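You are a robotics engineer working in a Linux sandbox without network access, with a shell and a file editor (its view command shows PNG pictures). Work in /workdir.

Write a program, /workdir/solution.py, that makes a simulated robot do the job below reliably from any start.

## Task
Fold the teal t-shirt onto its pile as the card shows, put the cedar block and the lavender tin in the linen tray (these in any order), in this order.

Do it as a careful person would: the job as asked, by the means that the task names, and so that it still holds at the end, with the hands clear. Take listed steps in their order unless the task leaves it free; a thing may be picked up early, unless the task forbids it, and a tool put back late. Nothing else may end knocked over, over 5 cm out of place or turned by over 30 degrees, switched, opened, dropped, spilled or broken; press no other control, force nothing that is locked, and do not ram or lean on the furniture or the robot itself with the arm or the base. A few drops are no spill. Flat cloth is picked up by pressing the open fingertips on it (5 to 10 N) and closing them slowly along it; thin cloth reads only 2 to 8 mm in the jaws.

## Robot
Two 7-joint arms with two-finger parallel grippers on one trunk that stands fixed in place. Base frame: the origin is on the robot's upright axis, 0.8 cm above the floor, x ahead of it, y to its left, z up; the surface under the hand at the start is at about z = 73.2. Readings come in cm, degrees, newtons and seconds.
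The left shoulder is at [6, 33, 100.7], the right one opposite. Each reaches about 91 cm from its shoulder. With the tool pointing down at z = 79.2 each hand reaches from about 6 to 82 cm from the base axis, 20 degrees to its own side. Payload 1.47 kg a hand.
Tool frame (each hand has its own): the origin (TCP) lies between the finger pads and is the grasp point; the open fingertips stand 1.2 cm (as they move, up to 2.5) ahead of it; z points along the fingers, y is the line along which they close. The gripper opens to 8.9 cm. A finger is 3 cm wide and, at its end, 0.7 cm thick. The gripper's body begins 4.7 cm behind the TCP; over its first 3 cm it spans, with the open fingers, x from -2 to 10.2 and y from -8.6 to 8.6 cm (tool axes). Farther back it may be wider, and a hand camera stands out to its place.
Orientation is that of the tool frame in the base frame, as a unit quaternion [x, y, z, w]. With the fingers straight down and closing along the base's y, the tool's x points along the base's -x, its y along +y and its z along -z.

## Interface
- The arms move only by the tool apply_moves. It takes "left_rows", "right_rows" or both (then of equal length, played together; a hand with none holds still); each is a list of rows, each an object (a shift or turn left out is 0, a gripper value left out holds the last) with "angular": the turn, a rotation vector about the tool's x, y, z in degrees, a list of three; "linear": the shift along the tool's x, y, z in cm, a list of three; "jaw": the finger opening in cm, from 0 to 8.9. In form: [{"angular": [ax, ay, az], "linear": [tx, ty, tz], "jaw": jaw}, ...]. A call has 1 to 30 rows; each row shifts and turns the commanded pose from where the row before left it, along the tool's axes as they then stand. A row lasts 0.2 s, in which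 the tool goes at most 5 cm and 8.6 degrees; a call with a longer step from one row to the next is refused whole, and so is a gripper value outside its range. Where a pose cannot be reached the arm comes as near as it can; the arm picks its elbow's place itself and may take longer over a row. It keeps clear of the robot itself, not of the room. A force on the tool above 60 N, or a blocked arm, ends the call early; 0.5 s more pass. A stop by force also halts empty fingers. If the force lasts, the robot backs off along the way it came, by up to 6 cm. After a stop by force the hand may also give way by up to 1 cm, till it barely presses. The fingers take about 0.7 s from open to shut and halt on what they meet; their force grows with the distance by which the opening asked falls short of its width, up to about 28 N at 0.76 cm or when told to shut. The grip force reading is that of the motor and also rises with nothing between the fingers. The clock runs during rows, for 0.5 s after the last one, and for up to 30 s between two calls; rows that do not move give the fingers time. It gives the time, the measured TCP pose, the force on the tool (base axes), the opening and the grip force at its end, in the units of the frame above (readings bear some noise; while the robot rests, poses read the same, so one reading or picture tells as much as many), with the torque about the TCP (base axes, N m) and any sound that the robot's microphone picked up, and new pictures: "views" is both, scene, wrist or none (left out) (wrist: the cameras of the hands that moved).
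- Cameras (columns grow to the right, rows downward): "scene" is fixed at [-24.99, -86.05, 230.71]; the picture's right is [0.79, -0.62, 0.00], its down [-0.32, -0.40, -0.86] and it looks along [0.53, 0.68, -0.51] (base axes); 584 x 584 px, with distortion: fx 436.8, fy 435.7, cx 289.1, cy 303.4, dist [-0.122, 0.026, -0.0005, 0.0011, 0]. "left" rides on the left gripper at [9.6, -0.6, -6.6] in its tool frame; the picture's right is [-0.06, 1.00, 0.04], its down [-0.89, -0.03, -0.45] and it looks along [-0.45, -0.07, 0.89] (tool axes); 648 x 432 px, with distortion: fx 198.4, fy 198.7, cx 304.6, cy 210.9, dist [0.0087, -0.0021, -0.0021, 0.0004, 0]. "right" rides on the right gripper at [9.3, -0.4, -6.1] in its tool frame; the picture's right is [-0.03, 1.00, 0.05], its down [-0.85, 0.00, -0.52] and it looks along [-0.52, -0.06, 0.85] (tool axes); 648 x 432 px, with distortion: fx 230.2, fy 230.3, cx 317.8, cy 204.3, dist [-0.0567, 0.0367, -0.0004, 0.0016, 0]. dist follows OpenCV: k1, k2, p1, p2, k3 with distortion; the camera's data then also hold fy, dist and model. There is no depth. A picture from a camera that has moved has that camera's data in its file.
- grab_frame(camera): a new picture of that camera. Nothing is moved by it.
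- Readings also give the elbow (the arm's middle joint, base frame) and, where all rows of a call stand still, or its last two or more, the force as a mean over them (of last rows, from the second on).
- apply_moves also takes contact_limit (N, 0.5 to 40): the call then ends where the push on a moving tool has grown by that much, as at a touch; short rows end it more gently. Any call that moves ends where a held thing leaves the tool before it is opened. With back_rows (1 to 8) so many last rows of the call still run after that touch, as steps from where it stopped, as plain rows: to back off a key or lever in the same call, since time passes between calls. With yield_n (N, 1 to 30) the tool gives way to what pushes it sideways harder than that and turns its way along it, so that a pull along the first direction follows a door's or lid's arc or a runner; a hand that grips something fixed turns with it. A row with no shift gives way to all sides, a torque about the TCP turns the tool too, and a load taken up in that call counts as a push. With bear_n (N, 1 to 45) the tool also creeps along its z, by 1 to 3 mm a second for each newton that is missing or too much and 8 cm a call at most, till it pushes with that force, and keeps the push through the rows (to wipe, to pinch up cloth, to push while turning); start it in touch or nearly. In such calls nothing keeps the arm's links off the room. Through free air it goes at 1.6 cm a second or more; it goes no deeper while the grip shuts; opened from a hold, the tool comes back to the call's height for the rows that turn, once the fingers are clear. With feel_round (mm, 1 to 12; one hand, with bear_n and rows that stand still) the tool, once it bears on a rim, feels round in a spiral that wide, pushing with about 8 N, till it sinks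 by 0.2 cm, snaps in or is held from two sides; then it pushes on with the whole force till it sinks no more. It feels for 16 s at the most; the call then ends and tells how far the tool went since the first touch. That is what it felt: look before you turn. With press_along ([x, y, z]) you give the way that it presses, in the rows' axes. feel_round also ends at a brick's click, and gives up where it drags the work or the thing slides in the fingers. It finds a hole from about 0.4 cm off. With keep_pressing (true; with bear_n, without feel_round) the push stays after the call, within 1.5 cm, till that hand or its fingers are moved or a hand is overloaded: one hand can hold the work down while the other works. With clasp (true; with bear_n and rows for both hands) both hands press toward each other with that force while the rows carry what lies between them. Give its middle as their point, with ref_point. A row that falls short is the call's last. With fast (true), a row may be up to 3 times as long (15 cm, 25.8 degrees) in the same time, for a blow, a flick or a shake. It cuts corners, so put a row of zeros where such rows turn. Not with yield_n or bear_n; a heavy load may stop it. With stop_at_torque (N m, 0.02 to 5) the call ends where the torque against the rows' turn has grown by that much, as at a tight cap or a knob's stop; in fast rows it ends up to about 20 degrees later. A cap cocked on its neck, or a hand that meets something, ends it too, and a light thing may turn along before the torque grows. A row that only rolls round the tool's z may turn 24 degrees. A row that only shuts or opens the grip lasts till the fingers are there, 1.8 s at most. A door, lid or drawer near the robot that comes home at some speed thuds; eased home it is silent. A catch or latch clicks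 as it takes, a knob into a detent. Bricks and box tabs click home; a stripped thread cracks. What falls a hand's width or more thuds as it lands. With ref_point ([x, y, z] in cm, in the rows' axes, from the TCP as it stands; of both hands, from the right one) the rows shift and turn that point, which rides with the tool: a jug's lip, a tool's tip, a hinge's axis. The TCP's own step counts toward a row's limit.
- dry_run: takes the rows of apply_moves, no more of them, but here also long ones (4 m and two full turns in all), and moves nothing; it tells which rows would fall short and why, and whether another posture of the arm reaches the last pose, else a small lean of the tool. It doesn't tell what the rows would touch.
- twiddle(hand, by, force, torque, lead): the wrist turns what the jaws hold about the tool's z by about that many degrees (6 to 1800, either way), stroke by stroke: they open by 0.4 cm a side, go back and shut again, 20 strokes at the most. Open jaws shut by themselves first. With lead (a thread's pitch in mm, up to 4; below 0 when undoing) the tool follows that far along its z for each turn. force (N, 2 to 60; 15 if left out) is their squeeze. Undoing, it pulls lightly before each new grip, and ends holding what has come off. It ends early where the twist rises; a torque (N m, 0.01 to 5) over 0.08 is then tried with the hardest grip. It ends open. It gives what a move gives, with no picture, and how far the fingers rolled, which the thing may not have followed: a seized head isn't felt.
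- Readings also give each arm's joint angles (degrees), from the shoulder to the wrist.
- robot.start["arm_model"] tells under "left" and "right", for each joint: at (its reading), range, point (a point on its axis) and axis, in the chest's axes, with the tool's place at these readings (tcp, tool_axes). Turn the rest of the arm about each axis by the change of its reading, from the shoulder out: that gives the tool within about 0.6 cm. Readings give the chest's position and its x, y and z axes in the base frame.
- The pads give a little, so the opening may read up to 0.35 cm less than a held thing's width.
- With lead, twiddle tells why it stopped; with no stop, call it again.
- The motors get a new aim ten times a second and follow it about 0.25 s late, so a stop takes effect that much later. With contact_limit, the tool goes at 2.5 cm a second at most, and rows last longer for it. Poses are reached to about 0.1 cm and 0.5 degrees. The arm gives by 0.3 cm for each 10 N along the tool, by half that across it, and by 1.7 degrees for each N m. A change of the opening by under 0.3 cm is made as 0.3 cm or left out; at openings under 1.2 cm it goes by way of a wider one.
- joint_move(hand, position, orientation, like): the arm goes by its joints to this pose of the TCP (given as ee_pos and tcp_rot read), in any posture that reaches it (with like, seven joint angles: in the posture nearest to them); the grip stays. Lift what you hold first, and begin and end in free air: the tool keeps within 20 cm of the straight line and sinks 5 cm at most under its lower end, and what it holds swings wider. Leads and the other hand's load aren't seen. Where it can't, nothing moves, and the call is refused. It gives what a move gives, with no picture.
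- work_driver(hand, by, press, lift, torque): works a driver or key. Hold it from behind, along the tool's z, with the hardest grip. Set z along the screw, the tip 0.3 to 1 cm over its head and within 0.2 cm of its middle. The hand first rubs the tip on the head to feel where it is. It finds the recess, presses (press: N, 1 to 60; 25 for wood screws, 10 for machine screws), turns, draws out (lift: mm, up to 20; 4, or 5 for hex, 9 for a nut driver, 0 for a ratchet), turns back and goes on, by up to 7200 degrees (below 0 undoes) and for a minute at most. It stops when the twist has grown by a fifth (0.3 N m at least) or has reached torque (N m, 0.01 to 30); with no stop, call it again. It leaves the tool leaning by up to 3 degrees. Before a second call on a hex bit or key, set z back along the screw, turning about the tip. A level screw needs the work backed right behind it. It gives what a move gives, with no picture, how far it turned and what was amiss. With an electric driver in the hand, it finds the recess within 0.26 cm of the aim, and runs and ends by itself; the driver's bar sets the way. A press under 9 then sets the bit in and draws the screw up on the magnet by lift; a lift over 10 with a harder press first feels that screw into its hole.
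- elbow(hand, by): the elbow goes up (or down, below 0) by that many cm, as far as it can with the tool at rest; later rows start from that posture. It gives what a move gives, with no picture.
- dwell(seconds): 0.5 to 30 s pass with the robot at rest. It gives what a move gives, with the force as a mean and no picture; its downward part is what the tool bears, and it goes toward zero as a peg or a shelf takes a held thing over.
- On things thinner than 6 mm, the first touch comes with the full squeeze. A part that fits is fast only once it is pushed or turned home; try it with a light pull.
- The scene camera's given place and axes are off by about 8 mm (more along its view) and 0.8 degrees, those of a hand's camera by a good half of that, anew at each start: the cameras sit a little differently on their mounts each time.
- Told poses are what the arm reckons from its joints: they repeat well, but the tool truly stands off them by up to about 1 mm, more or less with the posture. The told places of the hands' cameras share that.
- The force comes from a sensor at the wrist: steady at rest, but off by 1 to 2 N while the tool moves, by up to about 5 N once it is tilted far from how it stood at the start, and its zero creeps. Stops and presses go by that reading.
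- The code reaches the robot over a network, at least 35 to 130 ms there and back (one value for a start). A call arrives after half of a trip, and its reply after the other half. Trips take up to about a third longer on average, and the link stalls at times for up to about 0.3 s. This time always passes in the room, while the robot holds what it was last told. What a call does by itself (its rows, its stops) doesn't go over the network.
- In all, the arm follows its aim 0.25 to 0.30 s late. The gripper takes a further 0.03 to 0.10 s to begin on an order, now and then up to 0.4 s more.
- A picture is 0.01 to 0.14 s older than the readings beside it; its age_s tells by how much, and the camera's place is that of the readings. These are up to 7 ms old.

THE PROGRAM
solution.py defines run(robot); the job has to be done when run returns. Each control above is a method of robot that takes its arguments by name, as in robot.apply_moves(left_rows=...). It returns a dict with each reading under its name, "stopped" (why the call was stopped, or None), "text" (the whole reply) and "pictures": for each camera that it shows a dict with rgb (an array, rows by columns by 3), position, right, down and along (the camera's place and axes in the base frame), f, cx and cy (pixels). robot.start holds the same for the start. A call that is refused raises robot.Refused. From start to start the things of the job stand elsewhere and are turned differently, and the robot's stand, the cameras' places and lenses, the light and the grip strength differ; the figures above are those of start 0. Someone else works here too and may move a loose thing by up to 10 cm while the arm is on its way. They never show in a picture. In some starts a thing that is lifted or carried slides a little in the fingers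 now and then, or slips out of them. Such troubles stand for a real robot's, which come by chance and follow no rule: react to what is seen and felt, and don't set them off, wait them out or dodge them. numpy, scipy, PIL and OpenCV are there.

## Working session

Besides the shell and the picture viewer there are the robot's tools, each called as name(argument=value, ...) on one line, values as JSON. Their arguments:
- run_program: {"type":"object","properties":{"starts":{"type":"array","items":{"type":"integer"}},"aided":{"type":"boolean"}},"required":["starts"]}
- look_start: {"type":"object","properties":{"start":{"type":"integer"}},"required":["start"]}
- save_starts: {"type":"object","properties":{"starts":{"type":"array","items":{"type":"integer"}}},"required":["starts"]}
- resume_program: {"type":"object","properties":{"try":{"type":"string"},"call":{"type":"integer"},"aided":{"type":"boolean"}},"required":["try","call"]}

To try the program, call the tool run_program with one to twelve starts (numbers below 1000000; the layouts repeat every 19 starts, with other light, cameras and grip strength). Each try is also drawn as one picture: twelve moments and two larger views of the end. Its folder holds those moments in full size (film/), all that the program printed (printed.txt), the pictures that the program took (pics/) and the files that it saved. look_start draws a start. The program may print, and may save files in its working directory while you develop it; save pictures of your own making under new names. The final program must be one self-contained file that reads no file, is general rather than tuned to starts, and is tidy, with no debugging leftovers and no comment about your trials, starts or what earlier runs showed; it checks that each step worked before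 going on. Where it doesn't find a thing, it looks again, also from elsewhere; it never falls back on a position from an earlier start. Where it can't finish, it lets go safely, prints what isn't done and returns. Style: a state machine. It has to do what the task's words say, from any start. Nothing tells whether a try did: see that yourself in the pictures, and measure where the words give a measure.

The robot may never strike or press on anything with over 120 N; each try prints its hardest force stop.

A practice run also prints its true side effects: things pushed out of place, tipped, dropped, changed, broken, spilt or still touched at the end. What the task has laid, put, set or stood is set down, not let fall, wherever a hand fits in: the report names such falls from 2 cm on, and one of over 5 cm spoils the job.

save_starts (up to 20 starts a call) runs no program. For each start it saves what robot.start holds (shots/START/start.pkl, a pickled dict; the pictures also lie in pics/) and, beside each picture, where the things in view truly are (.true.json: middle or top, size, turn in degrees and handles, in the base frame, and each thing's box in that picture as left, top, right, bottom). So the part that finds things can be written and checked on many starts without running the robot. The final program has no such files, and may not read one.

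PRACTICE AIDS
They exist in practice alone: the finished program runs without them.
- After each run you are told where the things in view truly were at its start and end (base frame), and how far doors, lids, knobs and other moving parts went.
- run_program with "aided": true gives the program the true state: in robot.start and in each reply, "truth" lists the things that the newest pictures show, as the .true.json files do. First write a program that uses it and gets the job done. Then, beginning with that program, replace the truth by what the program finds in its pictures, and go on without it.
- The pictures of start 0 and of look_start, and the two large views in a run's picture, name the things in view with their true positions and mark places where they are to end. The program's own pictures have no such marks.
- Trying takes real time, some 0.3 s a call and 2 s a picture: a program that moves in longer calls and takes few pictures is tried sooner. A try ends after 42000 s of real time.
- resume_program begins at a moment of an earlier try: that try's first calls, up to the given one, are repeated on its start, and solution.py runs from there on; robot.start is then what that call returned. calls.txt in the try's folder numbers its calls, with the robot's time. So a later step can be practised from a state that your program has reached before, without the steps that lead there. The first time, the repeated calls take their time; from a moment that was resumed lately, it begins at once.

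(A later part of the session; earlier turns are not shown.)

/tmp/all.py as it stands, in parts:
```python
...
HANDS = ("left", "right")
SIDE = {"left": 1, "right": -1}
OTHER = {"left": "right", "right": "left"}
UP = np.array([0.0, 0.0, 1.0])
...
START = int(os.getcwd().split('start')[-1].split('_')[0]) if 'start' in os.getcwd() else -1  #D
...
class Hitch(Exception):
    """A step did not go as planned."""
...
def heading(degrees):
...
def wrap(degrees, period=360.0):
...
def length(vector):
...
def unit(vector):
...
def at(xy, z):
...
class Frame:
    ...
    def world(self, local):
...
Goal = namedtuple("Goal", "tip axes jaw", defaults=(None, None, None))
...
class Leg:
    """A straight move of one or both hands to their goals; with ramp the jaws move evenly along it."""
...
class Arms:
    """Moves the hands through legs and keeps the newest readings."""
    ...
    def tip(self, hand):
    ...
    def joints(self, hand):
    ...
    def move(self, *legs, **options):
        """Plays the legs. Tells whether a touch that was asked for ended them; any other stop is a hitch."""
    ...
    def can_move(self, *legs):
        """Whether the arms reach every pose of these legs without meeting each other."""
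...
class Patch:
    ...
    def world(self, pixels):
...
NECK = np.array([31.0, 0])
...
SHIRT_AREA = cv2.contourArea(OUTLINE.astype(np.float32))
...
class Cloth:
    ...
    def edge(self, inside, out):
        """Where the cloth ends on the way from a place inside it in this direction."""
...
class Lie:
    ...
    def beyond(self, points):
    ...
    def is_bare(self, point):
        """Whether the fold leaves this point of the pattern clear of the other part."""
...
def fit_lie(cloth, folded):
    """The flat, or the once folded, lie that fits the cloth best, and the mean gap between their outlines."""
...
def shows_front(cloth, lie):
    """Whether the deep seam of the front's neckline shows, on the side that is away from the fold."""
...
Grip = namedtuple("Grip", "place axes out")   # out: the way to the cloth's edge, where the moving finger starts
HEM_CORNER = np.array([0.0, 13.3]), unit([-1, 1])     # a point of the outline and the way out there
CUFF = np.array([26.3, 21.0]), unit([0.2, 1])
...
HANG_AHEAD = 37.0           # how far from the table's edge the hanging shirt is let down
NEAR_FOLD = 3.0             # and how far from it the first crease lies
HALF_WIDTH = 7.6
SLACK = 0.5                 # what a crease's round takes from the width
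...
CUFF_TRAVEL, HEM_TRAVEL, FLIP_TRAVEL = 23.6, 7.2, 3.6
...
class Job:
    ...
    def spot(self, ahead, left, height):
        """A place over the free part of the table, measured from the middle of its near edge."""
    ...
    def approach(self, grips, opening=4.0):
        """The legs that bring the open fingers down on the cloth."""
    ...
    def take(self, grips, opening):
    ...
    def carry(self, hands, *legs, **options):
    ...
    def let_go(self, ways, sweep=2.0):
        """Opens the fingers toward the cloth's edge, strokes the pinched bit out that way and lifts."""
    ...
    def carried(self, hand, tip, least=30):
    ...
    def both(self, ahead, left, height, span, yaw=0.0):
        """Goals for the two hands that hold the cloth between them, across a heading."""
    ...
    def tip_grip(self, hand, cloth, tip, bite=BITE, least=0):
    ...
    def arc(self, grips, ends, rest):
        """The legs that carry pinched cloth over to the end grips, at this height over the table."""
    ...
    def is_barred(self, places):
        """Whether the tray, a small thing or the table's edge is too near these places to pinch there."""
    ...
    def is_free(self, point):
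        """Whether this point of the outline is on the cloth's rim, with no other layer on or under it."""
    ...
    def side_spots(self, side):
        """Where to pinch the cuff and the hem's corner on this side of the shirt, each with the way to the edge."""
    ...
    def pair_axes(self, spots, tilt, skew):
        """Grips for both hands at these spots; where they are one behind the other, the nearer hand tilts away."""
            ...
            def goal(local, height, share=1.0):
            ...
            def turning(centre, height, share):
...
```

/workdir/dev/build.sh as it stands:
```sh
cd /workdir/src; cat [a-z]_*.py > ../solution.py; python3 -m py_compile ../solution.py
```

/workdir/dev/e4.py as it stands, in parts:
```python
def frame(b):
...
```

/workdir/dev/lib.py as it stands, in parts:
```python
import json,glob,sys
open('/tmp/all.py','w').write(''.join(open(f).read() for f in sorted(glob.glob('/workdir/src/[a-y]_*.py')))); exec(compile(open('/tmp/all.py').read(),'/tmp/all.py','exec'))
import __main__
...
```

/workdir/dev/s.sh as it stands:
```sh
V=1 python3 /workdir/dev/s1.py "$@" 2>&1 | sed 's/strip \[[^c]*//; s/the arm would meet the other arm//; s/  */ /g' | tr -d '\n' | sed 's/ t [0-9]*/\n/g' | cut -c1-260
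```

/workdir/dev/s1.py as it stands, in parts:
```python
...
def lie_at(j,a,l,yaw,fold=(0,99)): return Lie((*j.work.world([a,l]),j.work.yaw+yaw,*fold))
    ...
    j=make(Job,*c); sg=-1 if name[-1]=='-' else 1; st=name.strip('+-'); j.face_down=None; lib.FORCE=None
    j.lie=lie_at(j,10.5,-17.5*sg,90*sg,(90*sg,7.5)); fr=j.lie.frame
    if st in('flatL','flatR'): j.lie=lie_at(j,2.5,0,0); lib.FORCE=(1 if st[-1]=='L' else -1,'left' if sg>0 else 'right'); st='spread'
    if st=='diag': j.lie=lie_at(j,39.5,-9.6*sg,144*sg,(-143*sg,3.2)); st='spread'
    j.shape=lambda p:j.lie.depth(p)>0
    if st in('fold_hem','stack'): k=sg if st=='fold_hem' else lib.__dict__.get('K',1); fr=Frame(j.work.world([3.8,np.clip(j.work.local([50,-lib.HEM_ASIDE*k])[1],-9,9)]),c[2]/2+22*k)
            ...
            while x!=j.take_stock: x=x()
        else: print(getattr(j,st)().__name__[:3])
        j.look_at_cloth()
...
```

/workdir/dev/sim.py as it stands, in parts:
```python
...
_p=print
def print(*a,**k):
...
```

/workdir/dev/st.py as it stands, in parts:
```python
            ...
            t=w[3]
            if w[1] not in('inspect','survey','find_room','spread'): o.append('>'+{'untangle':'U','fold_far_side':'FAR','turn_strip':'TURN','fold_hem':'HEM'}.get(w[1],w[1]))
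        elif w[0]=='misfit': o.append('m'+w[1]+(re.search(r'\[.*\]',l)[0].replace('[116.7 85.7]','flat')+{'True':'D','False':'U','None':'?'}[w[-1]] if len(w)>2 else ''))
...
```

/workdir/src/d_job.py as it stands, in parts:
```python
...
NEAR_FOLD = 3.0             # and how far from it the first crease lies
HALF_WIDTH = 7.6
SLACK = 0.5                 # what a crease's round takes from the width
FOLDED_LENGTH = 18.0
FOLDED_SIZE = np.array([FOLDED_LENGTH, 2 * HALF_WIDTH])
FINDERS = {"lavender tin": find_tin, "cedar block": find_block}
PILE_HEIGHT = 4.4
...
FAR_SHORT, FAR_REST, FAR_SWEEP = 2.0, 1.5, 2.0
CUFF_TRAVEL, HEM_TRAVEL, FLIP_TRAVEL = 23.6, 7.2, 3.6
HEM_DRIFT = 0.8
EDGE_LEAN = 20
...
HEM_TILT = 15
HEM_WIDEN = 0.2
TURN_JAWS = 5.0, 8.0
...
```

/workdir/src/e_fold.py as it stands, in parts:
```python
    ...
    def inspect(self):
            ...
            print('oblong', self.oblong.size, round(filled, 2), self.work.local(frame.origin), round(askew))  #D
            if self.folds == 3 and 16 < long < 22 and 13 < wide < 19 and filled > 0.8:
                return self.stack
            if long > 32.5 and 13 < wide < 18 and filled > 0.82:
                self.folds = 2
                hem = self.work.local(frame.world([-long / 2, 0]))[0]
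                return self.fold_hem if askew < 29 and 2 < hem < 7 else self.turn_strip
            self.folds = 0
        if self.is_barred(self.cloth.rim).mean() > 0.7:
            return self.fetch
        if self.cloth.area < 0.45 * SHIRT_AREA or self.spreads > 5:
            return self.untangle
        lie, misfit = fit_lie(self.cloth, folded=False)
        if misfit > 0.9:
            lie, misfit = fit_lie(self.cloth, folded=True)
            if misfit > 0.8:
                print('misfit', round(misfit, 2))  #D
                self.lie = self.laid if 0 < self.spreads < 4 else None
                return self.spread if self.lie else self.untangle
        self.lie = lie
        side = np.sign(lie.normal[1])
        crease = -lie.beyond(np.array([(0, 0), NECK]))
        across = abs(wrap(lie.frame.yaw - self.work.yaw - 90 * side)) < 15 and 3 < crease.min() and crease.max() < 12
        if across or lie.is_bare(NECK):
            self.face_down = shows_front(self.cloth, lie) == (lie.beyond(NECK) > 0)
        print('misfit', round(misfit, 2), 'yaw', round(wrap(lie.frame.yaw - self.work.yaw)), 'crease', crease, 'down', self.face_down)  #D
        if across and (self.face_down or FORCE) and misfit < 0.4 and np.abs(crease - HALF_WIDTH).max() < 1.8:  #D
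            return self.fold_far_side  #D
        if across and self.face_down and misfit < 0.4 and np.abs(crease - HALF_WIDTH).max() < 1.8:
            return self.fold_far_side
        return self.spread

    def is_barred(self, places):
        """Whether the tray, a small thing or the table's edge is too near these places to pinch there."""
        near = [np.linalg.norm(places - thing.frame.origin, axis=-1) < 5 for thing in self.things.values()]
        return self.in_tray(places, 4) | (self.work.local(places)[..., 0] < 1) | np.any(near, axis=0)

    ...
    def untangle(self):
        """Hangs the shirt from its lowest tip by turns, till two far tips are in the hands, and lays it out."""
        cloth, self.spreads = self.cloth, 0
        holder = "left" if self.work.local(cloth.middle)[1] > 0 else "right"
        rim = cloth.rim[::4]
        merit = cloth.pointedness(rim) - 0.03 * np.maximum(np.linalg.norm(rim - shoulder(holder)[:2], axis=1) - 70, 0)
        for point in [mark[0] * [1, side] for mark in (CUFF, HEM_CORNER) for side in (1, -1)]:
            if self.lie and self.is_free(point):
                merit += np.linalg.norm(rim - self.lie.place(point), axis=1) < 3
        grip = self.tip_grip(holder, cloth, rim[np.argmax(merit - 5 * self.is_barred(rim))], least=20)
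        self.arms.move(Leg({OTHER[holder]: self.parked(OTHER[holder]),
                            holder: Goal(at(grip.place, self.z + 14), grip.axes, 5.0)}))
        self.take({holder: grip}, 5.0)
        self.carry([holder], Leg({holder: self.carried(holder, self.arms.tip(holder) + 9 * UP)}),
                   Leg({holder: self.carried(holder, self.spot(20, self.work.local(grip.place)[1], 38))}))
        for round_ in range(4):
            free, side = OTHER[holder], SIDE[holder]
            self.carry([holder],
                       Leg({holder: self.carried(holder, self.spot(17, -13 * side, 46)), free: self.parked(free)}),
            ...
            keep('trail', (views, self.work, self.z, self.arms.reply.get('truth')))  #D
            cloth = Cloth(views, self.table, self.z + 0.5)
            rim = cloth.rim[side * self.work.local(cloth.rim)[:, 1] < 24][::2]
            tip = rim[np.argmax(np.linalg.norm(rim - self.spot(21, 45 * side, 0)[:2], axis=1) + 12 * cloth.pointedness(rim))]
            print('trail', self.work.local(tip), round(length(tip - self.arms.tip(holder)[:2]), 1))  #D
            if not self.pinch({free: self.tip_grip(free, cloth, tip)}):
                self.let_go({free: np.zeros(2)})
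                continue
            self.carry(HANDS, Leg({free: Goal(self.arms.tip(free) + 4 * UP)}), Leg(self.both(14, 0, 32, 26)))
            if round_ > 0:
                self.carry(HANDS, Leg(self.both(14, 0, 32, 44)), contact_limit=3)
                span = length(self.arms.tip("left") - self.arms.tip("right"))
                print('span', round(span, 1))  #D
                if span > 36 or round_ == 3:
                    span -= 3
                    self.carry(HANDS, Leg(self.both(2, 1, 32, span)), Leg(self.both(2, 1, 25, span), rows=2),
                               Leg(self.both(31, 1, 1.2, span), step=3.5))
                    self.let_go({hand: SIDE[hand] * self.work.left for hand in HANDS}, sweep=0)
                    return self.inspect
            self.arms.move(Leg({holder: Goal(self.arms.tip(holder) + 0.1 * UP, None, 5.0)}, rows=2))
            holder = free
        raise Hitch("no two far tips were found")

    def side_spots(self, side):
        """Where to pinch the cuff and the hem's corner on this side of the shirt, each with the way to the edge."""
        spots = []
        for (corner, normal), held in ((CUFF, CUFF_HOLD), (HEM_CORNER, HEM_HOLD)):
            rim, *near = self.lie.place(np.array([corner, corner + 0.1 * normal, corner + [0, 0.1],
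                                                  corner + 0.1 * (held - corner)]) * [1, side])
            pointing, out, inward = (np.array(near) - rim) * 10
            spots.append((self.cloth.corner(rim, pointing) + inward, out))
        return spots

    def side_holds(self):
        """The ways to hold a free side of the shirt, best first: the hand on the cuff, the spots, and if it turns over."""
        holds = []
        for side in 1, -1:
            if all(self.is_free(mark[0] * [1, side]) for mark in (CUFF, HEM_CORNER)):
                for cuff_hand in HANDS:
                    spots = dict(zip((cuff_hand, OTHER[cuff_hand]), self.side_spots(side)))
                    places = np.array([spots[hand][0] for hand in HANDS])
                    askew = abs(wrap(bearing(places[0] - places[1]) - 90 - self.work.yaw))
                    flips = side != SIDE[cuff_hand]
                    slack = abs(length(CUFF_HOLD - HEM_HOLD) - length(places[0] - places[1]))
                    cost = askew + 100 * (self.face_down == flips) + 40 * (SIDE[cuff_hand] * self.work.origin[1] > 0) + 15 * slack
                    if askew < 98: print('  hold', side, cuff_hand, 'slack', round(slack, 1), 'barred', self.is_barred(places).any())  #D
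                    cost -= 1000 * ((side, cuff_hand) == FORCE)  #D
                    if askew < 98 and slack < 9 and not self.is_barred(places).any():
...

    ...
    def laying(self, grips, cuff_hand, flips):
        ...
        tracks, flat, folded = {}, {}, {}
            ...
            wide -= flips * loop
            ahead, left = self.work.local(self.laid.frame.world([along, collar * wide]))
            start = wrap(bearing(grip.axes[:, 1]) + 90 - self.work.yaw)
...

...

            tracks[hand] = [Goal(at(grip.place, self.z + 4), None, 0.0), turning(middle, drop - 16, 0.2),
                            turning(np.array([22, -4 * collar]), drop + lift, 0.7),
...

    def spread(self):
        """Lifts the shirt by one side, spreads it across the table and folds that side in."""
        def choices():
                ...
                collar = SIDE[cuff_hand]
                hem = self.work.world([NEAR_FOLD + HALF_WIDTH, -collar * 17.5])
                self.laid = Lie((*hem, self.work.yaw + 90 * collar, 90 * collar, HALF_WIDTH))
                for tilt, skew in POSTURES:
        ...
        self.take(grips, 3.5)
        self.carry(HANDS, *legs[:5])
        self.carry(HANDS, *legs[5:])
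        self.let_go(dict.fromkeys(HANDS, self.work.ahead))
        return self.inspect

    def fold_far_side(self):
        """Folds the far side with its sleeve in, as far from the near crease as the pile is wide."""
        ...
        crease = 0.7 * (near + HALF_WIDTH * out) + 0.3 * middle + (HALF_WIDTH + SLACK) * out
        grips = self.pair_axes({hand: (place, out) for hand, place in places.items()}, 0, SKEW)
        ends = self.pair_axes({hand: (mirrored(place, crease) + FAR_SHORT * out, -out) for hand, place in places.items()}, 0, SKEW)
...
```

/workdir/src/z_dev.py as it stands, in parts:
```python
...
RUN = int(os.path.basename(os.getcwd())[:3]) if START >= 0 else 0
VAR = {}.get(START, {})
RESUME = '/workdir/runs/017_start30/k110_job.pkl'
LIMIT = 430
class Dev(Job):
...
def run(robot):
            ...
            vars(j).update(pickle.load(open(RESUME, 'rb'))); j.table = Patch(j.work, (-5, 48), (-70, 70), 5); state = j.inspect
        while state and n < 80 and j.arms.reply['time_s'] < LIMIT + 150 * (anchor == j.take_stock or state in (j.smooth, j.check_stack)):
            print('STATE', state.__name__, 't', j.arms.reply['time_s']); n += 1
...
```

View /workdir/view/a.png

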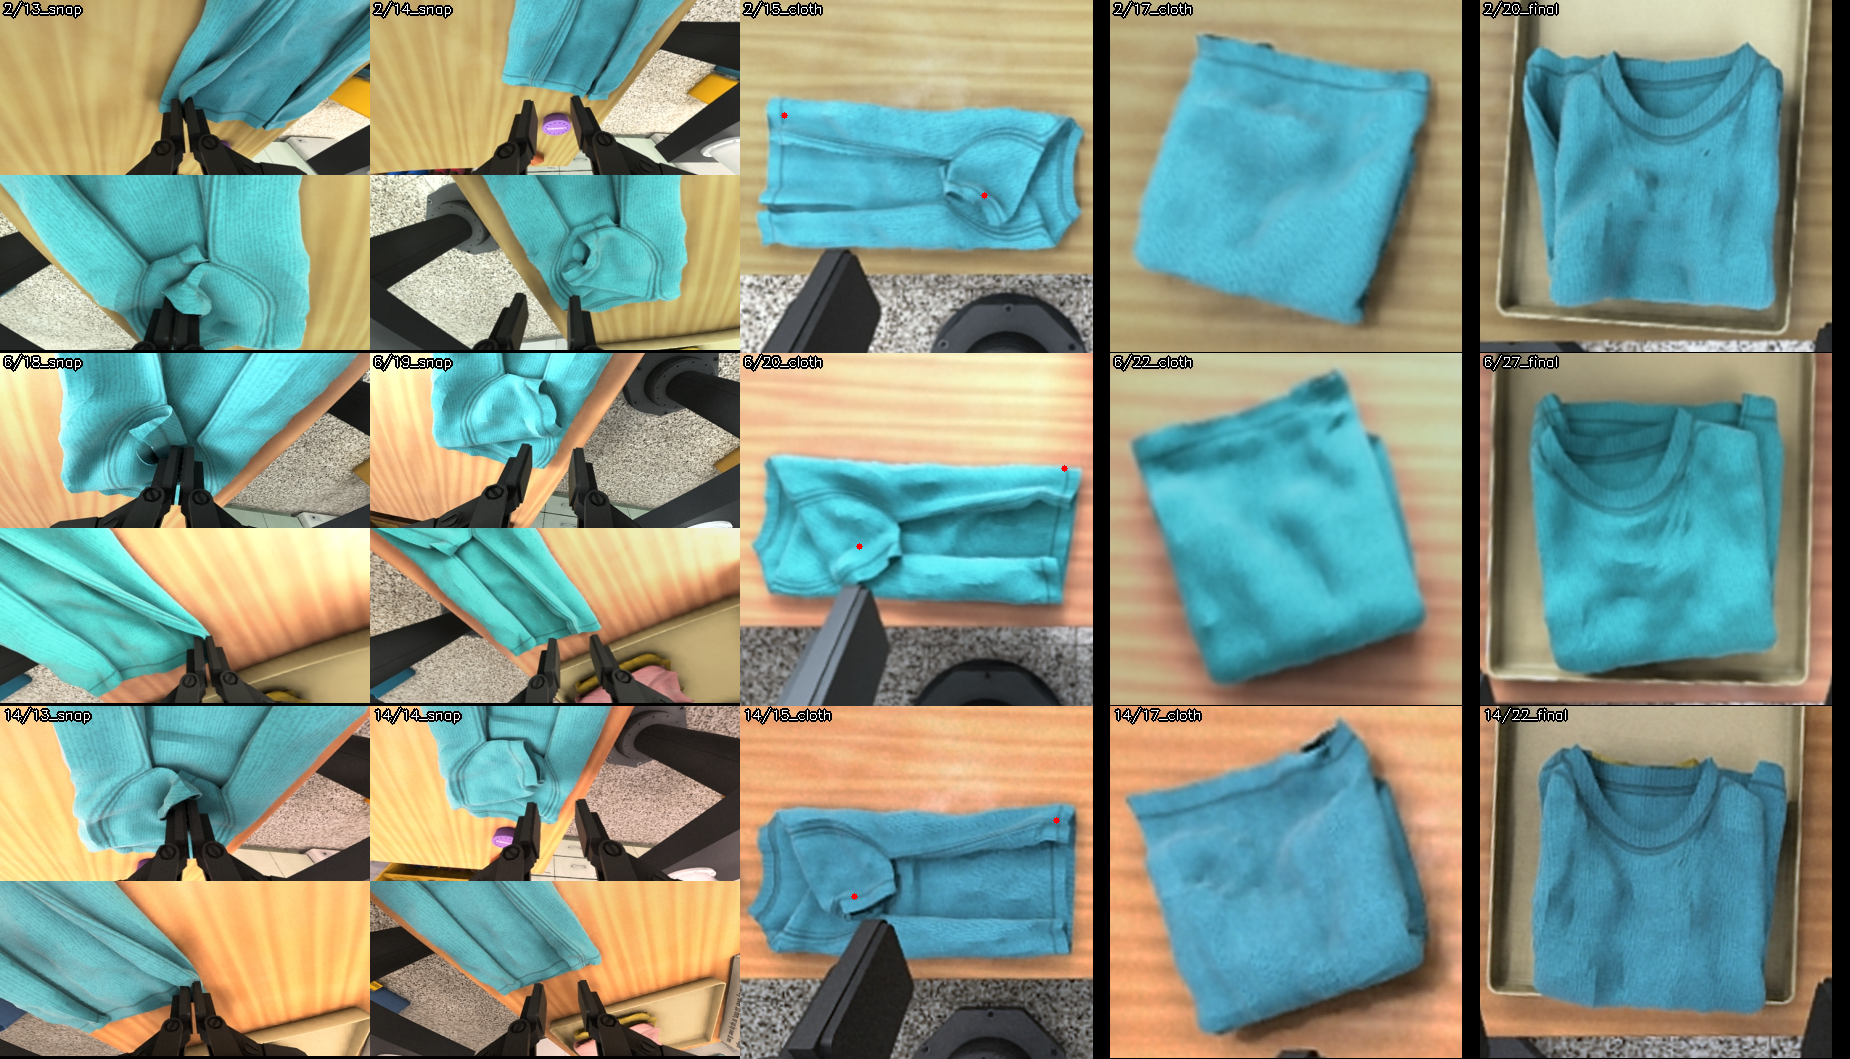

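```bash
cd /workdir; cp -r src dev/src22; cat > dev/ed.py <<'E'
A,B,C,D,E,F,Z=['/workdir/src/'+n+'.py' for n in 'a_base b_eyes c_shirt d_job e_fold f_things z_dev'.split()]
def sub(f,a,b,c=1):
    s=open(f).read(); assert s.count(a)>=1,(f,a); open(f,'w').write(s.replace(a,b) if c==0 else s.replace(a,b,c))
def between(f,a,b,new):
    s=open(f).read(); i=s.index(a); j=s.index(b,i+1); open(f,'w').write(s[:i]+new+s[j:])
E
cd dev; python3 - <<'E'
from ed import *
between(E,'        if self.is_barred(self.cloth.rim).mean()','    def is_barred','''        if self.is_barred(self.cloth.rim).mean() > 0.7:
            return self.fetch
        if self.cloth.area < 0.45 * SHIRT_AREA:
            return self.untangle
        lie, misfit = fit_lie(self.cloth, folded=False)
        if misfit > 0.9:
            lie, misfit = fit_lie(self.cloth, folded=True)
            if misfit > 0.8:
                print('misfit', round(misfit, 2))  #D
                return self.untangle
        self.lie = lie
        side = np.sign(lie.normal[1])
        crease = -lie.beyond(np.array([(0, 0), NECK]))
        across = abs(wrap(lie.frame.yaw - self.work.yaw + WAY * 90 * side)) < 15 and 3 < crease.min() and crease.max() < 14
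        if across or lie.is_bare(NECK) and misfit < 0.4:
            self.face_down = shows_front(self.cloth, lie) == (lie.beyond(NECK) > 0)
        print('misfit', round(misfit, 2), 'yaw', round(wrap(lie.frame.yaw - self.work.yaw)), 'crease', crease, 'down', self.face_down)  #D
        if across and self.spreads < LEAST: return self.spread  #D
        if across and self.face_down and misfit < 0.4 and np.all(np.abs(crease - CREASES) < [2.5, 1.6]):
            return self.fold_side
        if self.spreads > 3:
            return self.untangle
        if across or lie.beyond(HEM_CORNER[0] * [(1, 1), (1, -1)]).max() < -15:
            return self.spread
        return self.hang_by_cuffs

''')
between(E,'        for point in [mark[0] * [1, side] for mark','        self.arms.move(Leg({OTHER[holder]: self.parked','''        cuffs = [self.lie.place(cuff) for cuff in CUFF[0] * [(1, 1), (1, -1)] if self.lie and self.is_free(cuff)]
        for cuff in cuffs:
            merit += np.linalg.norm(rim - cuff, axis=1) < 3
        grip = self.tip_grip(holder, cloth, rim[np.argmax(merit - 5 * self.is_barred(rim))], least=20)
''')
between(E,'            self.carry(HANDS, Leg({free: Goal(self.arms.tip(free) + 4 * UP)})','    def side_spots','''            self.carry(HANDS, Leg({free: Goal(self.arms.tip(free) + 4 * UP)}), Leg(self.both(14, 0, 32, 26)))
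            if (cuffs or round_ > 0) and (self.tauten() > 36 or round_ == 3):
                return self.lay_out
            self.arms.move(Leg({holder: Goal(self.arms.tip(holder) + 0.1 * UP, None, 5.0)}, rows=2))
            holder = free
        raise Hitch("no two far tips were found")

    def tauten(self):
        """Moves the hands apart till the cloth between them is taut, and tells how far apart they are."""
        self.carry(HANDS, Leg(self.both(14, 0, 32, 44)), contact_limit=3)
        print('span', round(length(self.arms.tip("left") - self.arms.tip("right")), 1))  #D
        return length(self.arms.tip("left") - self.arms.tip("right"))

    def hang_by_cuffs(self):
        """Lifts the shirt by both cuffs, so that its body falls straight."""
        corners = CUFF[0] * [(1, 1), (1, -1)]
        if not all(self.is_free(corner) for corner in corners):
            return self.untangle
        tips = [self.cloth.corner(place, unit(place - self.lie.place(corner * [1, 0.9])))
                for corner, place in zip(corners, self.lie.place(corners))]
        grips = {hand: self.tip_grip(hand, self.cloth, tip, 2.2) for hand, tip in zip(HANDS, sorted(tips, key=lambda tip: -tip[1]))}
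        legs = [Leg({hand: Goal(at(grip.place - 2 * grip.out, self.z + 5), None, 0.0) for hand, grip in grips.items()}),
                Leg(self.both(14, 0, 32, 32))]
        if self.is_barred(np.array(tips)).any() or not self.arms.can_move(*self.approach(grips), *legs):
            return self.untangle
        self.take(grips, 4.0)
        self.carry(HANDS, *legs)
        self.tauten()
        return self.lay_out

    def lay_out(self):
        """Draws the shirt that hangs between the hands over the table's edge."""
        span = length(self.arms.tip("left") - self.arms.tip("right")) - 2.5
        self.carry(HANDS, Leg(self.both(-OUT_BACK, 1, 32, span)), Leg({}), Leg(self.both(-OUT_BACK, 1, OUT_LOW, span), rows=2),
                   Leg(self.both(31, 1, 1.2, span), step=3.5))
        self.let_go({hand: SIDE[hand] * self.work.left for hand in HANDS}, sweep=0)
        return self.inspect

''')
sub(E,'flips = side != SIDE[cuff_hand]','flips = side == WAY * SIDE[cuff_hand]')
sub(E,'self.laid.frame.world([along, collar * wide])','self.laid.frame.world([along, -WAY * collar * wide])')
between(E,'            tracks[hand] = [Goal(at(grip.place, self.z + 4)','    def spread','''            tracks[hand] = [Goal(at(grip.place, self.z + 4), None, 0.0), turning(middle, drop - 16, 0.2)]
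            if WAY < 0:
                tracks[hand] += [turning(np.array([22, -4 * collar]), drop + lift, 0.7),
                                 goal((HANG_AHEAD, left), drop + lift + 5), goal((HANG_AHEAD, left), drop + lift + 4)]
                for touching, place, slope in ((3, HANG_AHEAD, 84), (14, HANG_AHEAD - 13, 68), (26, NEAR_FOLD + 6, 45)):
                    run, rise = (drop - touching) * heading(slope)
                    tracks[hand].append(goal((place - run, left), rise))
                tracks[hand].append(goal((ahead, left), 0.8))
                flat[hand] = Grip(self.work.world([ahead, left]), tracks[hand][-1].axes, None)
                folded[hand] = flat[hand]._replace(place=self.work.world([ahead + travel - flips * FLIP_TRAVEL, left]))
            else:
                cuff, end = hand == cuff_hand, ahead - travel + flips * FLIP_TRAVEL
                tracks[hand] += [turning(np.array([8, -4 * collar]), drop + lift, 0.7), goal((-8, left), drop + lift + 2),
                                 goal((-8, left), drop + lift + 1), goal((-6, left), drop - SINK),
                                 goal((wide - 5, left), DRAG_HIGH + 4 * cuff),
                                 goal((ahead - 1 - 2.5 * cuff, left), 4.5 + 5 * cuff),
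                                 goal(((ahead + end) / 2, left), 3.5 + 5.5 * cuff),
                                 goal((0.15 * ahead + 0.85 * end, left), 2.5 + 4 * cuff), goal((end, left), 1.0)]
        legs = [Leg(dict(zip(tracks, goals)), rows=2, step=4 if WAY < 0 or index < 6 else DRAG_STEP) for index, goals in enumerate(zip(*tracks.values()))]
        return legs + [Leg({})] + self.arc(flat, folded, 1.0) if WAY < 0 else legs[:8] + [Leg({})] + legs[8:]

''')
sub(E,'''self.work.world([NEAR_FOLD + HALF_WIDTH, -collar * 17.5])''','''self.work.world([NEAR_FOLD + HALF_WIDTH if WAY < 0 else CENTRE, -collar * 17.5])''')
sub(E,'self.work.yaw + 90 * collar, 90 * collar, HALF_WIDTH','self.work.yaw + 90 * collar, -WAY * 90 * collar, HALF_WIDTH')
sub(E,'''        self.carry(HANDS, *legs[:5])
        self.carry(HANDS, *legs[5:])
        self.let_go(dict.fromkeys(HANDS, self.work.ahead))''','''        self.carry(HANDS, *legs[:5 + (WAY > 0)])
        self.carry(HANDS, *legs[5 + (WAY > 0):])
        self.let_go(dict.fromkeys(HANDS, -WAY * self.work.ahead))''')
between(E,'    def fold_far_side','        grips = self.pair_axes({hand: (place, out)','''    def fold_side(self):
        """Folds the other side with its sleeve in, as far from the first crease as the pile is wide."""
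        shirt = self.lie.frame
        side = -WAY * int(np.sign(shirt.left @ self.work.ahead))
        out = side * shirt.left
        middle = shirt.world([(2, 0), (28, 0)])
        done = np.array([self.cloth.edge(place, -out) for place in middle])
        places = dict(zip(HANDS[::WAY * side], (place for place, _ in self.side_spots(side))))
        half = CREASES[:, None] * out
        crease = 0.6 * (done + half) + 0.4 * middle + half + SLACK * out
''')
sub(D,'HALF_WIDTH = 7.6\n','HALF_WIDTH = 7.6\nCREASES = np.array([6.7, 7.7])\nWAY, CENTRE, SINK, DRAG_HIGH, DRAG_STEP, OUT_BACK, OUT_LOW = 1, 23.5, 21, 5, 3, 5, 14\nLEAST = 0  #D\n')
sub(D,'HEM_DRIFT = 0.8','HEM_DRIFT = 0.3'); sub(D,'HEM_WIDEN = 0.2','HEM_WIDEN = 0'); sub(D,'23.6, 7.2, 3.6','23.6, 8.6, 3.6')
sub(Z,'VAR = {}.get(START, {})','''G1, G2, G3 = dict(WAY=-1, OUT_BACK=-2, OUT_LOW=25), dict(), dict(SINK=13, DRAG_HIGH=12, DRAG_STEP=4)
VAR = {0: G1, 3: G1, 7: G1, 17: G1, 1: G2, 4: G2, 5: G2, 9: G2, 18: G2, 2: G3, 6: G3, 11: G3}.get(START, {}); LEAST = 2''')
sub(Z,'LIMIT = 430','LIMIT = 290'); sub(Z,'while state and n < 80','while state and state != j.take_stock and n < 80')
sub('st.py',"'fold_far_side':'FAR'","'fold_far_side':'FAR','fold_side':'SIDE','hang_by_cuffs':'C','check_stack':'','smooth':'PAT'"); sub('st.py',"'find_room','spread')","'find_room','spread','lay_out')")
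sub('s1.py',"j.lie=lie_at(j,10.5,-17.5*sg,90*sg,(90*sg,7.5))","j.lie=lie_at(j,10.5 if lib.WAY<0 else 23.5,-17.5*sg,90*sg,(-lib.WAY*90*sg,7.5))")
sub('s1.py',"    j.shape=lambda","    if st=='cuffs': j.lie=lie_at(j,39.5,-9.6*sg,144*sg,(-143*sg,3.2)); st='hang_by_cuffs'\n    j.shape=lambda")
sub('s1.py',"        else: print(getattr(j,st)().__name__[:3])","        else:\n            x=getattr(j,st)(); print(x.__name__[:3])\n            if x==j.lay_out: x()")
E
sh build.sh; sh s.sh spread+ spread- flatL+ flatR- cuffs+ cuffs- fold_side+ fold_side- turn_strip+ turn_strip- 2>&1 | cut -c1-220; cat sim.py | head -80
```

```text
spread+ (45, -10, -6) spread left flips True askew 19 35 20 ins clear 5 body 27 wind [ 50 48 54 100]
spread+ (50, -10, 6) spread left flips True askew 19 35 20 ins clear 5 body 28 wind [ 31 45 41 103]
spread+ (45, 0, 7) spread left flips True askew 19 35 20 ins clear 5 body 27 wind [31 18 36 90]
spread+ (50, 0, -7) spread left flips True askew 19 35 20 ins clear 5 body 30 wind [ 26 46 35 113]
spread+ (45, 12, -5) spread left flips True askew 19 35 20 ins clear 5 body 23 wind [ 46 46 52 100]
spread+ (50, 12, 5) spread left flips True askew 19 35 20 ins clear 5 body 31 wind [35 45 44 93]
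spread- (45, -10, -6) spread right flips True askew -18 35 20 ins clear 5 body 28 wind [38 33 48 90]
spread- (50, -10, 6) spread right flips True askew -18 35 20 ins clear 5 body 27 wind [ 31 47 49 111]
spread- (45, 0, 7) spread right flips True askew -18 35 20 ins clear 5 body 28 wind [27 18 39 88]
spread- (50, 0, -7) spread right flips True askew -18 35 20 ins clear 5 body 30 wind [27 20 32 89]
spread- (45, 12, -5) spread right flips True askew -18 35 20 ins clear 5 body 24 wind [ 51 48 51 109]
spread- (50, 12, 5) spread right flips True askew -18 35 20 ins clear 5 body 31 wind [33 44 43 98]
flatL+ (45, -10, -6) spread left flips True askew -71 35 20 ins clear 10 body 29 wind [ 27 44 101 111]
flatL+ (50, -10, 6) spread left flips True askew -71 35 20 ins clear 10 body 28 wind [ 44 50 109 124]
flatL+ (45, 0, 7) spread left flips True askew -71 35 20 ins clear 11 body 29 wind [ 31 50 91 115]
flatL+ (50, 0, -7) spread left flips True askew -71 35 20 ins clear 8 body 29 wind [30 47 80 95]
flatL+ (45, 12, -5) spread left flips True askew -71 35 20 ins clear 4 body 23 wind [38 61 77 93]
flatL+ (50, 12, 5) spread left flips True askew -71 35 20 ins clear 8 body 24 wind [41 56 65 97]
flatR- (45, -10, -6) spread right flips True askew 71 35 20 ins clear 11 body 25 wind [ 39 57 76 104]
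flatR- (50, -10, 6) spread right flips True askew 71 35 20 ins clear 6 body 26 wind [36 56 72 87]
flatR- (45, 0, 7) spread right flips True askew 71 35 20 ins clear 11 body 27 wind [ 32 50 88 104]
flatR- (50, 0, -7) spread right flips True askew 71 35 20 ins clear 11 body 26 wind [ 41 48 76 112]
flatR- (45, 12, -5) spread right flips True askew 71 35 20 ins clear 11 body 28 wind [ 25 50 114 128]
flatR- (50, 12, 5) spread right flips True askew 71 35 20 ins clear 9 body 30 wind [ 28 42 98 112]
cuffs+ (45, -10, -6) span 44.0 lay clear 18 body 19 wind [137 130 74 76]
cuffs+ (50, -10, 6) span 44.0 lay clear 18 body 24 wind [42 45 55 64]
cuffs+ (45, 0, 7) span 44.0 lay clear 18 body 27 wind [60 48 58 76]
cuffs+ (50, 0, -7) span 44.0 lay clear 16 body 25 wind [138 119 60 97]
cuffs+ (45, 12, -5) span 44.0 lay clear 15 body 21 wind [134 130 72 76]
cuffs+ (50, 12, 5) span 44.0 lay clear 18 body 27 wind [68 65 61 88]
cuffs- (45, -10, -6) unt clear 18 body 32 wind [15 21 29 50]
cuffs- (50, -10, 6) unt clear 18 body 33 wind [16 25 36 64]
cuffs- (45, 0, 7) unt clear 18 body 31 wind [15 18 24 50]
cuffs- (50, 0, -7) unt clear 18 body 34 wind [15 16 28 50]
cuffs- (45, 12, -5) unt clear 18 body 30 wind [15 30 34 66]
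cuffs- (50, 12, 5) unt clear 18 body 33 wind [16 19 34 52]
fold_side+ (45, -10, -6) Traceback (most recent call last): File "/workdir/dev/s1.py", line 24, in <module> x=getattr(j,st)(); print(x.__name__[:3]) File "/tmp/all.py", line 1216, in fold_side self.snap() #D ^^^^^^^^^Att
"""kinematic robot with min-norm IK, limits and a capsule model; synthetic cloth"""
from lib import *
exec(open('/workdir/dev/kin.py').read())
_s=pickle.load(open('/workdir/shots/0/start.pkl','rb'))
A={h:Arm(_s['arm_model'][h],_s['chest position'],_s['chest axes']) for h in HANDS}
Arms.show=lambda *a:None; Job.truth=Job.report=lambda s:None
def keep(*a): pass
_p=print
def print(*a,**k):
    if not (a and str(a[0]).startswith(("  dry","collar","packet","near","set down","  hold"))): _p(*a,**{"end":"\n" if str(a[0]).startswith("clear") else " ",**k})
import lib; lib.print=print; lib.keep=keep
class R:
    g=.3
    class Refused(Exception): pass
    def __init__(s):
        s.Q={h:np.radians([15,-29,-2,140,-11,41,20.]) for h in HANDS}; s.P={h:[*A[h].fk(s.Q[h])[:2],8.9] for h in HANDS}; s.t=0; s.start=s.rep(); s.clear=99; s.wind=0; s.body=99
    def rep(s,stop=None,text=''):
        r=dict(time_s=s.t,stopped=stop,text='time_s\n'+text,pictures={})
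        for h,(p,M,j) in s.P.items(): r.update({h+'_ee_pos':p.tolist(),h+'_tcp_rot':Rotation.from_matrix(M).as_quat().tolist(),h+'_finger_gap':max(j,s.g),h+'_force':[0,0,0],h+'_joint angles':np.degrees(s.Q[h]),h+'_grasp_force':5})
        return r
    def play(s,rows,real):
        for i in range(len(next(iter(rows.values())))):
            n=int(max(max(length(r[i].get('linear',[0]))/5.01,length(r[i].get('angular',[0]))/12) for r in rows.values()))+1; P0=dict(s.P)
            for f in np.arange(1,n+1)/n:
                for h,rr in rows.items():
                    r=rr[i]; p,M,j=P0[h]; p=p+M@(f*np.array(r.get('linear',[0,0,0]))); M=M@Rotation.from_rotvec(f*np.array(r.get('angular',[0,0,0])),degrees=True).as_matrix()
                    q,e,a=A[h].ik(p,M,s.Q[h],it=15); s.Q[h]=q; s.P[h]=[p,M,r.get('jaw',j)]
                    if e>.4 or a>3: s.P[h][:2]=A[h].fk(q)[:2]; return f'{h} row {i+1} short {e:.1f} {a:.0f} q{np.degrees(q).astype(int)}'
                c=clearance(A,s.Q)
                if real: s.clear=min(s.clear,c[0]); s.wind=np.max([s.wind+np.zeros(4),*[np.degrees(np.abs(q[[0,2,4,6]])) for q in s.Q.values()]],0); s.body=min(s.body,*[trunk(A[h],s.Q[h]) for h in rows])
                if c[0]<float(os.environ.get('CL',1.5)): return f'row {i+1} the arm would meet the other arm {c[1:]}'
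    def apply_moves(s,left_rows=None,right_rows=None,contact_limit=None,**k):
        rows={h:r for h,r in zip(HANDS,(left_rows,right_rows)) if r}; s.t+=.2*len(left_rows or right_rows)+.7
        for rr in rows.values():
            for r in rr: assert len(rr)<=30 and length(r['linear'])<=5 and length(r['angular'])<=8.6,r
        m=s.play(rows,True)
        if m: print('   !',m,end=' ')
        return s.rep('touch' if contact_limit==3 else None,'out of reach '+m if m else '')
    def dry_run(s,left_rows=None,right_rows=None):
        P,Q=dict(s.P),dict(s.Q); m=s.play({h:r for h,r in zip(HANDS,(left_rows,right_rows)) if r},False); s.P,s.Q=P,Q
        assert len(left_rows or right_rows)<=30
        if m and os.environ.get('V'): _p('\n   dry:',m.replace('np.int64',''),end='')
        return dict(text='fall short' if m else '')
    def joint_move(s,hand,position,orientation,like=None):
        M=Rotation.from_quat(orientation).as_matrix(); q,e,a=A[hand].ik(np.array(position),M,np.radians(like))
        if e>.3: raise s.Refused('no')
        s.Q[hand]=q; s.P[hand]=[np.array(position),M,s.P[hand][2]]; s.t+=2.5; return s.rep()
    def dwell(s,seconds): return s.rep()
class Paint:
    def __init__(s,f): s.f=f
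    def top(s,patch,z): return np.where(s.f(patch.places)[...,None],np.float32([60,170,180]),np.float32([200,160,90]))
def box(fr,a,l): return lambda p:(fr.local(p)[...,0]>a[0])&(fr.local(p)[...,0]<a[1])&(np.abs(fr.local(p)[...,1])<l)
def make(cls,x,y,yaw):
    j=cls(R()); j.z=74.; j.work=Frame((x,y),yaw); j.table=Patch(j.work,(-5,48),(-52,60),3)
    j.look_at_pile=lambda:j.look_down(j.pile.frame.origin+3*j.work.ahead,32); j.tray=Tray(Frame(j.work.world([33,-38]),yaw),23.); j.pile=Pile(Frame(j.work.world([13,-44] if os.environ.get("E") else [12,-38]),yaw),np.array([17.1,15.8]),78.4)
    j.view=lambda h:Paint(j.shape); return j
CASES=[(49.1,-8.5,-3.5)] if os.environ.get("E") else [(45,-10,-6),(50,-10,6),(45,0,7),(50,0,-7),(45,12,-5),(50,12,5)]
```

```bash
cd /workdir/dev; python3 - <<'E'
from ed import *
sub(E,"self.is_barred(np.array(tips)).any()","any(self.is_barred(grip.place) for grip in grips.values())")
sub(E,"Leg(self.both(31, 1, 1.2, span), step=3.5)","Leg(self.both(31, 4, 1.2, span), step=3.5)")
sub('sim.py',"Job.truth=Job.report=lambda s:None","Job.truth=Job.report=Job.snap=lambda s:None\nif os.environ.get('Q'): Arms.show=lambda s,*a:_p(*[(s.tip(h).astype(int).tolist(),s.joints(h).astype(int).tolist()) for h in HANDS],' t 0')")
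sub('s1.py',"if st=='cuffs': j.lie=lie_at(j,39.5,-9.6*sg,","if st=='cuffs': j.lie=lie_at(j,39.5,3-9.6*sg,")
E
sh build.sh; sh s.sh cuffs- fold_side+ fold_side- turn_strip+ turn_strip- 2>&1 | cut -c1-220; Q=1 sh s.sh cuffs+ | head -11
```

```text
cuffs- (45, -10, -6) span 44.0 lay clear 18 body 19 wind [138 130 73 83]
cuffs- (50, -10, 6) span 44.0 lay clear 16 body 26 wind [64 40 47 85]
cuffs- (45, 0, 7) span 44.0 lay clear 18 body 27 wind [68 59 64 84]
cuffs- (50, 0, -7) span 44.0 lay clear 18 body 27 wind [44 26 44 65]
cuffs- (45, 12, -5) span 44.0 lay clear 18 body 21 wind [66 65 67 69]
cuffs- (50, 12, 5) span 44.0 lay clear 14 body 26 wind [59 57 58 62]
fold_side+ (45, -10, -6) ins clear 5 body 32 wind [27 28 29 69]
fold_side+ (50, -10, 6) ins clear 5 body 33 wind [25 34 36 74]
fold_side+ (45, 0, 7) ins clear 4 body 31 wind [24 18 29 62]
fold_side+ (50, 0, -7) ins clear 5 body 33 wind [20 18 29 71]
fold_side+ (45, 12, -5) ins clear 4 body 30 wind [37 30 34 72]
fold_side+ (50, 12, 5) ins clear 4 body 33 wind [24 31 34 63]
fold_side- (45, -10, -6) ins clear 4 body 32 wind [32 21 30 63]
fold_side- (50, -10, 6) ins clear 5 body 32 wind [27 28 36 76]
fold_side- (45, 0, 7) ins clear 4 body 31 wind [27 18 27 59]
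fold_side- (50, 0, -7) ins clear 5 body 33 wind [20 16 30 61]
fold_side- (45, 12, -5) ins clear 5 body 30 wind [33 33 35 79]
fold_side- (50, 12, 5) ins clear 5 body 33 wind [26 49 34 69]
turn_strip+ (45, -10, -6) ins clear 8 body 21 wind [ 86 61 62 127]
turn_strip+ (50, -10, 6) ins clear 8 body 26 wind [ 61 42 46 119]
turn_strip+ (45, 0, 7) ins clear 10 body 27 wind [ 53 47 44 111]
turn_strip+ (50, 0, -7) ins clear 6 body 30 wind [ 41 26 37 100]
turn_strip+ (45, 12, -5) ins clear 9 body 29 wind [31 36 37 80]
turn_strip+ (50, 12, 5) ins clear 7 body 31 wind [21 44 34 89]
turn_strip- (45, -10, -6) ins clear 10 body 27 wind [32 45 39 92]
turn_strip- (50, -10, 6) ins clear 6 body 33 wind [20 38 37 82]
turn_strip- (45, 0, 7) ins clear 9 body 26 wind [ 65 38 44 110]
turn_strip- (50, 0, -7) ins clear 8 body 30 wind [ 35 35 40 107]
turn_strip- (45, 12, -5) ins clear 10 body 22 wind [ 87 61 63 130]
turn_strip- (50, 12, 5) ins clear 6 body 25 wind [ 72 53 49 120]
cuffs+ (45, -10, -6) ([54, 3, 103], [14, -5, 21, 120, -29, 34, 50]) ([51, -24, 103], [8, -28, 4, 142, -19, 30, 32])
([72, 12, 74], [8, 55, 14, 69, -18, 50, 32]) ([50, -18, 74], [4, 19, 13, 128, -8, 32, 80])
([73, 10, 74], [10, 57, 14, 65, -18, 52, 33]) ([52, -17, 74], [5, 22, 12, 124, -8, 34, 80])
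([60, 4, 106], [-8, 6, 36, 101, 2, 43, -12]) ([57, -27, 106], [0, -14, 3, 122, 10, 42, -17])
([61, 10, 105], [-12, 1, 33, 106, 7, 42, -15]) ([56, -33, 105], [-2, -15, 0, 124, 9, 42, -17])
span 44.0 lay ([78, 11, 75], [12, 53, 5, 79, 6, 17, -18]) ([74, -29, 75], [27, 46, -27, 97, 67, 20, -59])
([78, 12, 81], [11, 47, 5, 79, 6, 23, -18]) ([74, -31, 81], [30, 40, -33, 98, 59, 26, -53])
([78, 16, 89], [6, 39, 6, 80, 7, 31, -21]) ([74, -35, 88], [30, 33, -40, 96, 51, 35, -49])
([54, 3, 103], [41, -5, -4, 120, -33, 35, 52]) ([51, -24, 103], [50, -32, -31, 139, -49, 42, 54])
clear 18 body 25 wind [80 77 71 80]
cuffs+ (50, -10, 6) ([56, 4, 103], [10, -1, 25, 114, -36, 42, 64]) ([59, -23, 103], [16, -12, -5, 130, -10, 24, 12])
```

```bash
cd /workdir/dev; python3 - <<'E'
from ed import *
between(D,'    def both(self','    def tip_grip','''    def both(self, ahead, left, height, span):
        """Goals for the two hands that hold the cloth between them."""
        return {hand: self.carried(hand, self.spot(ahead, left + side * span / 2, height), min(12 + 1.5 * ahead, 30))
                for hand, side in SIDE.items()}

''')
E
sh build.sh; sh s.sh cuffs+ cuffs- WAY=-1 spread+ flatL+ fold_side- 2>&1 | cut -c1-150
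```

```text
cuffs+ (45, -10, -6) span 44.0 lay clear 18 body 30 wind [15 39 29 80]
cuffs+ (50, -10, 6) span 44.0 lay clear 18 body 30 wind [22 49 36 64]
cuffs+ (45, 0, 7) span 44.0 lay clear 18 body 29 wind [18 27 24 80]
cuffs+ (50, 0, -7) span 44.0 lay clear 16 body 33 wind [32 17 35 92]
cuffs+ (45, 12, -5) span 44.0 lay clear 15 body 27 wind [20 35 36 72]
cuffs+ (50, 12, 5) span 44.0 lay clear 16 body 32 wind [30 34 34 84]
cuffs- (45, -10, -6) span 44.0 lay clear 18 body 30 wind [17 38 29 83]
cuffs- (50, -10, 6) span 44.0 lay clear 16 body 31 wind [24 29 37 85]
cuffs- (45, 0, 7) span 44.0 lay clear 18 body 30 wind [16 25 24 84]
cuffs- (50, 0, -7) span 44.0 lay clear 18 body 31 wind [16 31 28 65]
cuffs- (45, 12, -5) span 44.0 lay clear 18 body 25 wind [28 61 40 66]
cuffs- (50, 12, 5) span 44.0 lay clear 14 body 32 wind [21 52 42 62]
spread+ (45, -10, -6) spread left flips True askew -18 35 20 ins clear 8 body 30 wind [ 23 63 52 104]
spread+ (50, -10, 6) spread left flips True askew -18 35 20 ins clear 8 body 33 wind [ 22 64 45 105]
spread+ (45, 0, 7) spread left flips True askew -18 35 20 ins clear 6 body 24 wind [20 38 47 92]
spread+ (50, 0, -7) spread left flips True askew -18 35 20 ins clear 8 body 29 wind [27 48 40 92]
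spread+ (45, 12, -5) spread left flips True askew -18 35 20 ins clear 6 body 22 wind [ 41 73 55 108]
spread+ (50, 12, 5) spread left flips True askew -18 35 20 ins clear 8 body 33 wind [21 46 57 98]
flatL+ (45, -10, -6) spread left flips False askew -71 35 20 ins clear 10 body 23 wind [ 36 44 101 115]
flatL+ (50, -10, 6) spread left flips False askew -71 35 20 ins clear 10 body 27 wind [ 45 54 109 129]
flatL+ (45, 0, 7) spread left flips False askew -71 35 20 ins clear 11 body 20 wind [ 45 63 91 119]
flatL+ (50, 0, -7) spread left flips False askew -71 35 20 ins clear 8 body 17 wind [54 69 80 95]
flatL+ (45, 12, -5) spread left flips False askew -71 35 20 ins clear 4 body 25 wind [47 74 77 93]
flatL+ (50, 12, 5) spread left flips False askew -71 35 20 ins clear 8 body 24 wind [41 56 65 95]
fold_side- (45, -10, -6) ins clear 3 body 32 wind [21 29 29 57]
fold_side- (50, -10, 6) ins clear 3 body 29 wind [ 48 38 66 104]
fold_side- (45, 0, 7) ins clear 3 body 30 wind [30 25 32 80]
fold_side- (50, 0, -7) ins clear 3 body 33 wind [16 28 28 64]
fold_side- (45, 12, -5) ins clear 3 body 29 wind [30 48 34 77]
fold_side- (50, 12, 5) ins clear 3 body 33 wind [23 78 48 66]
```

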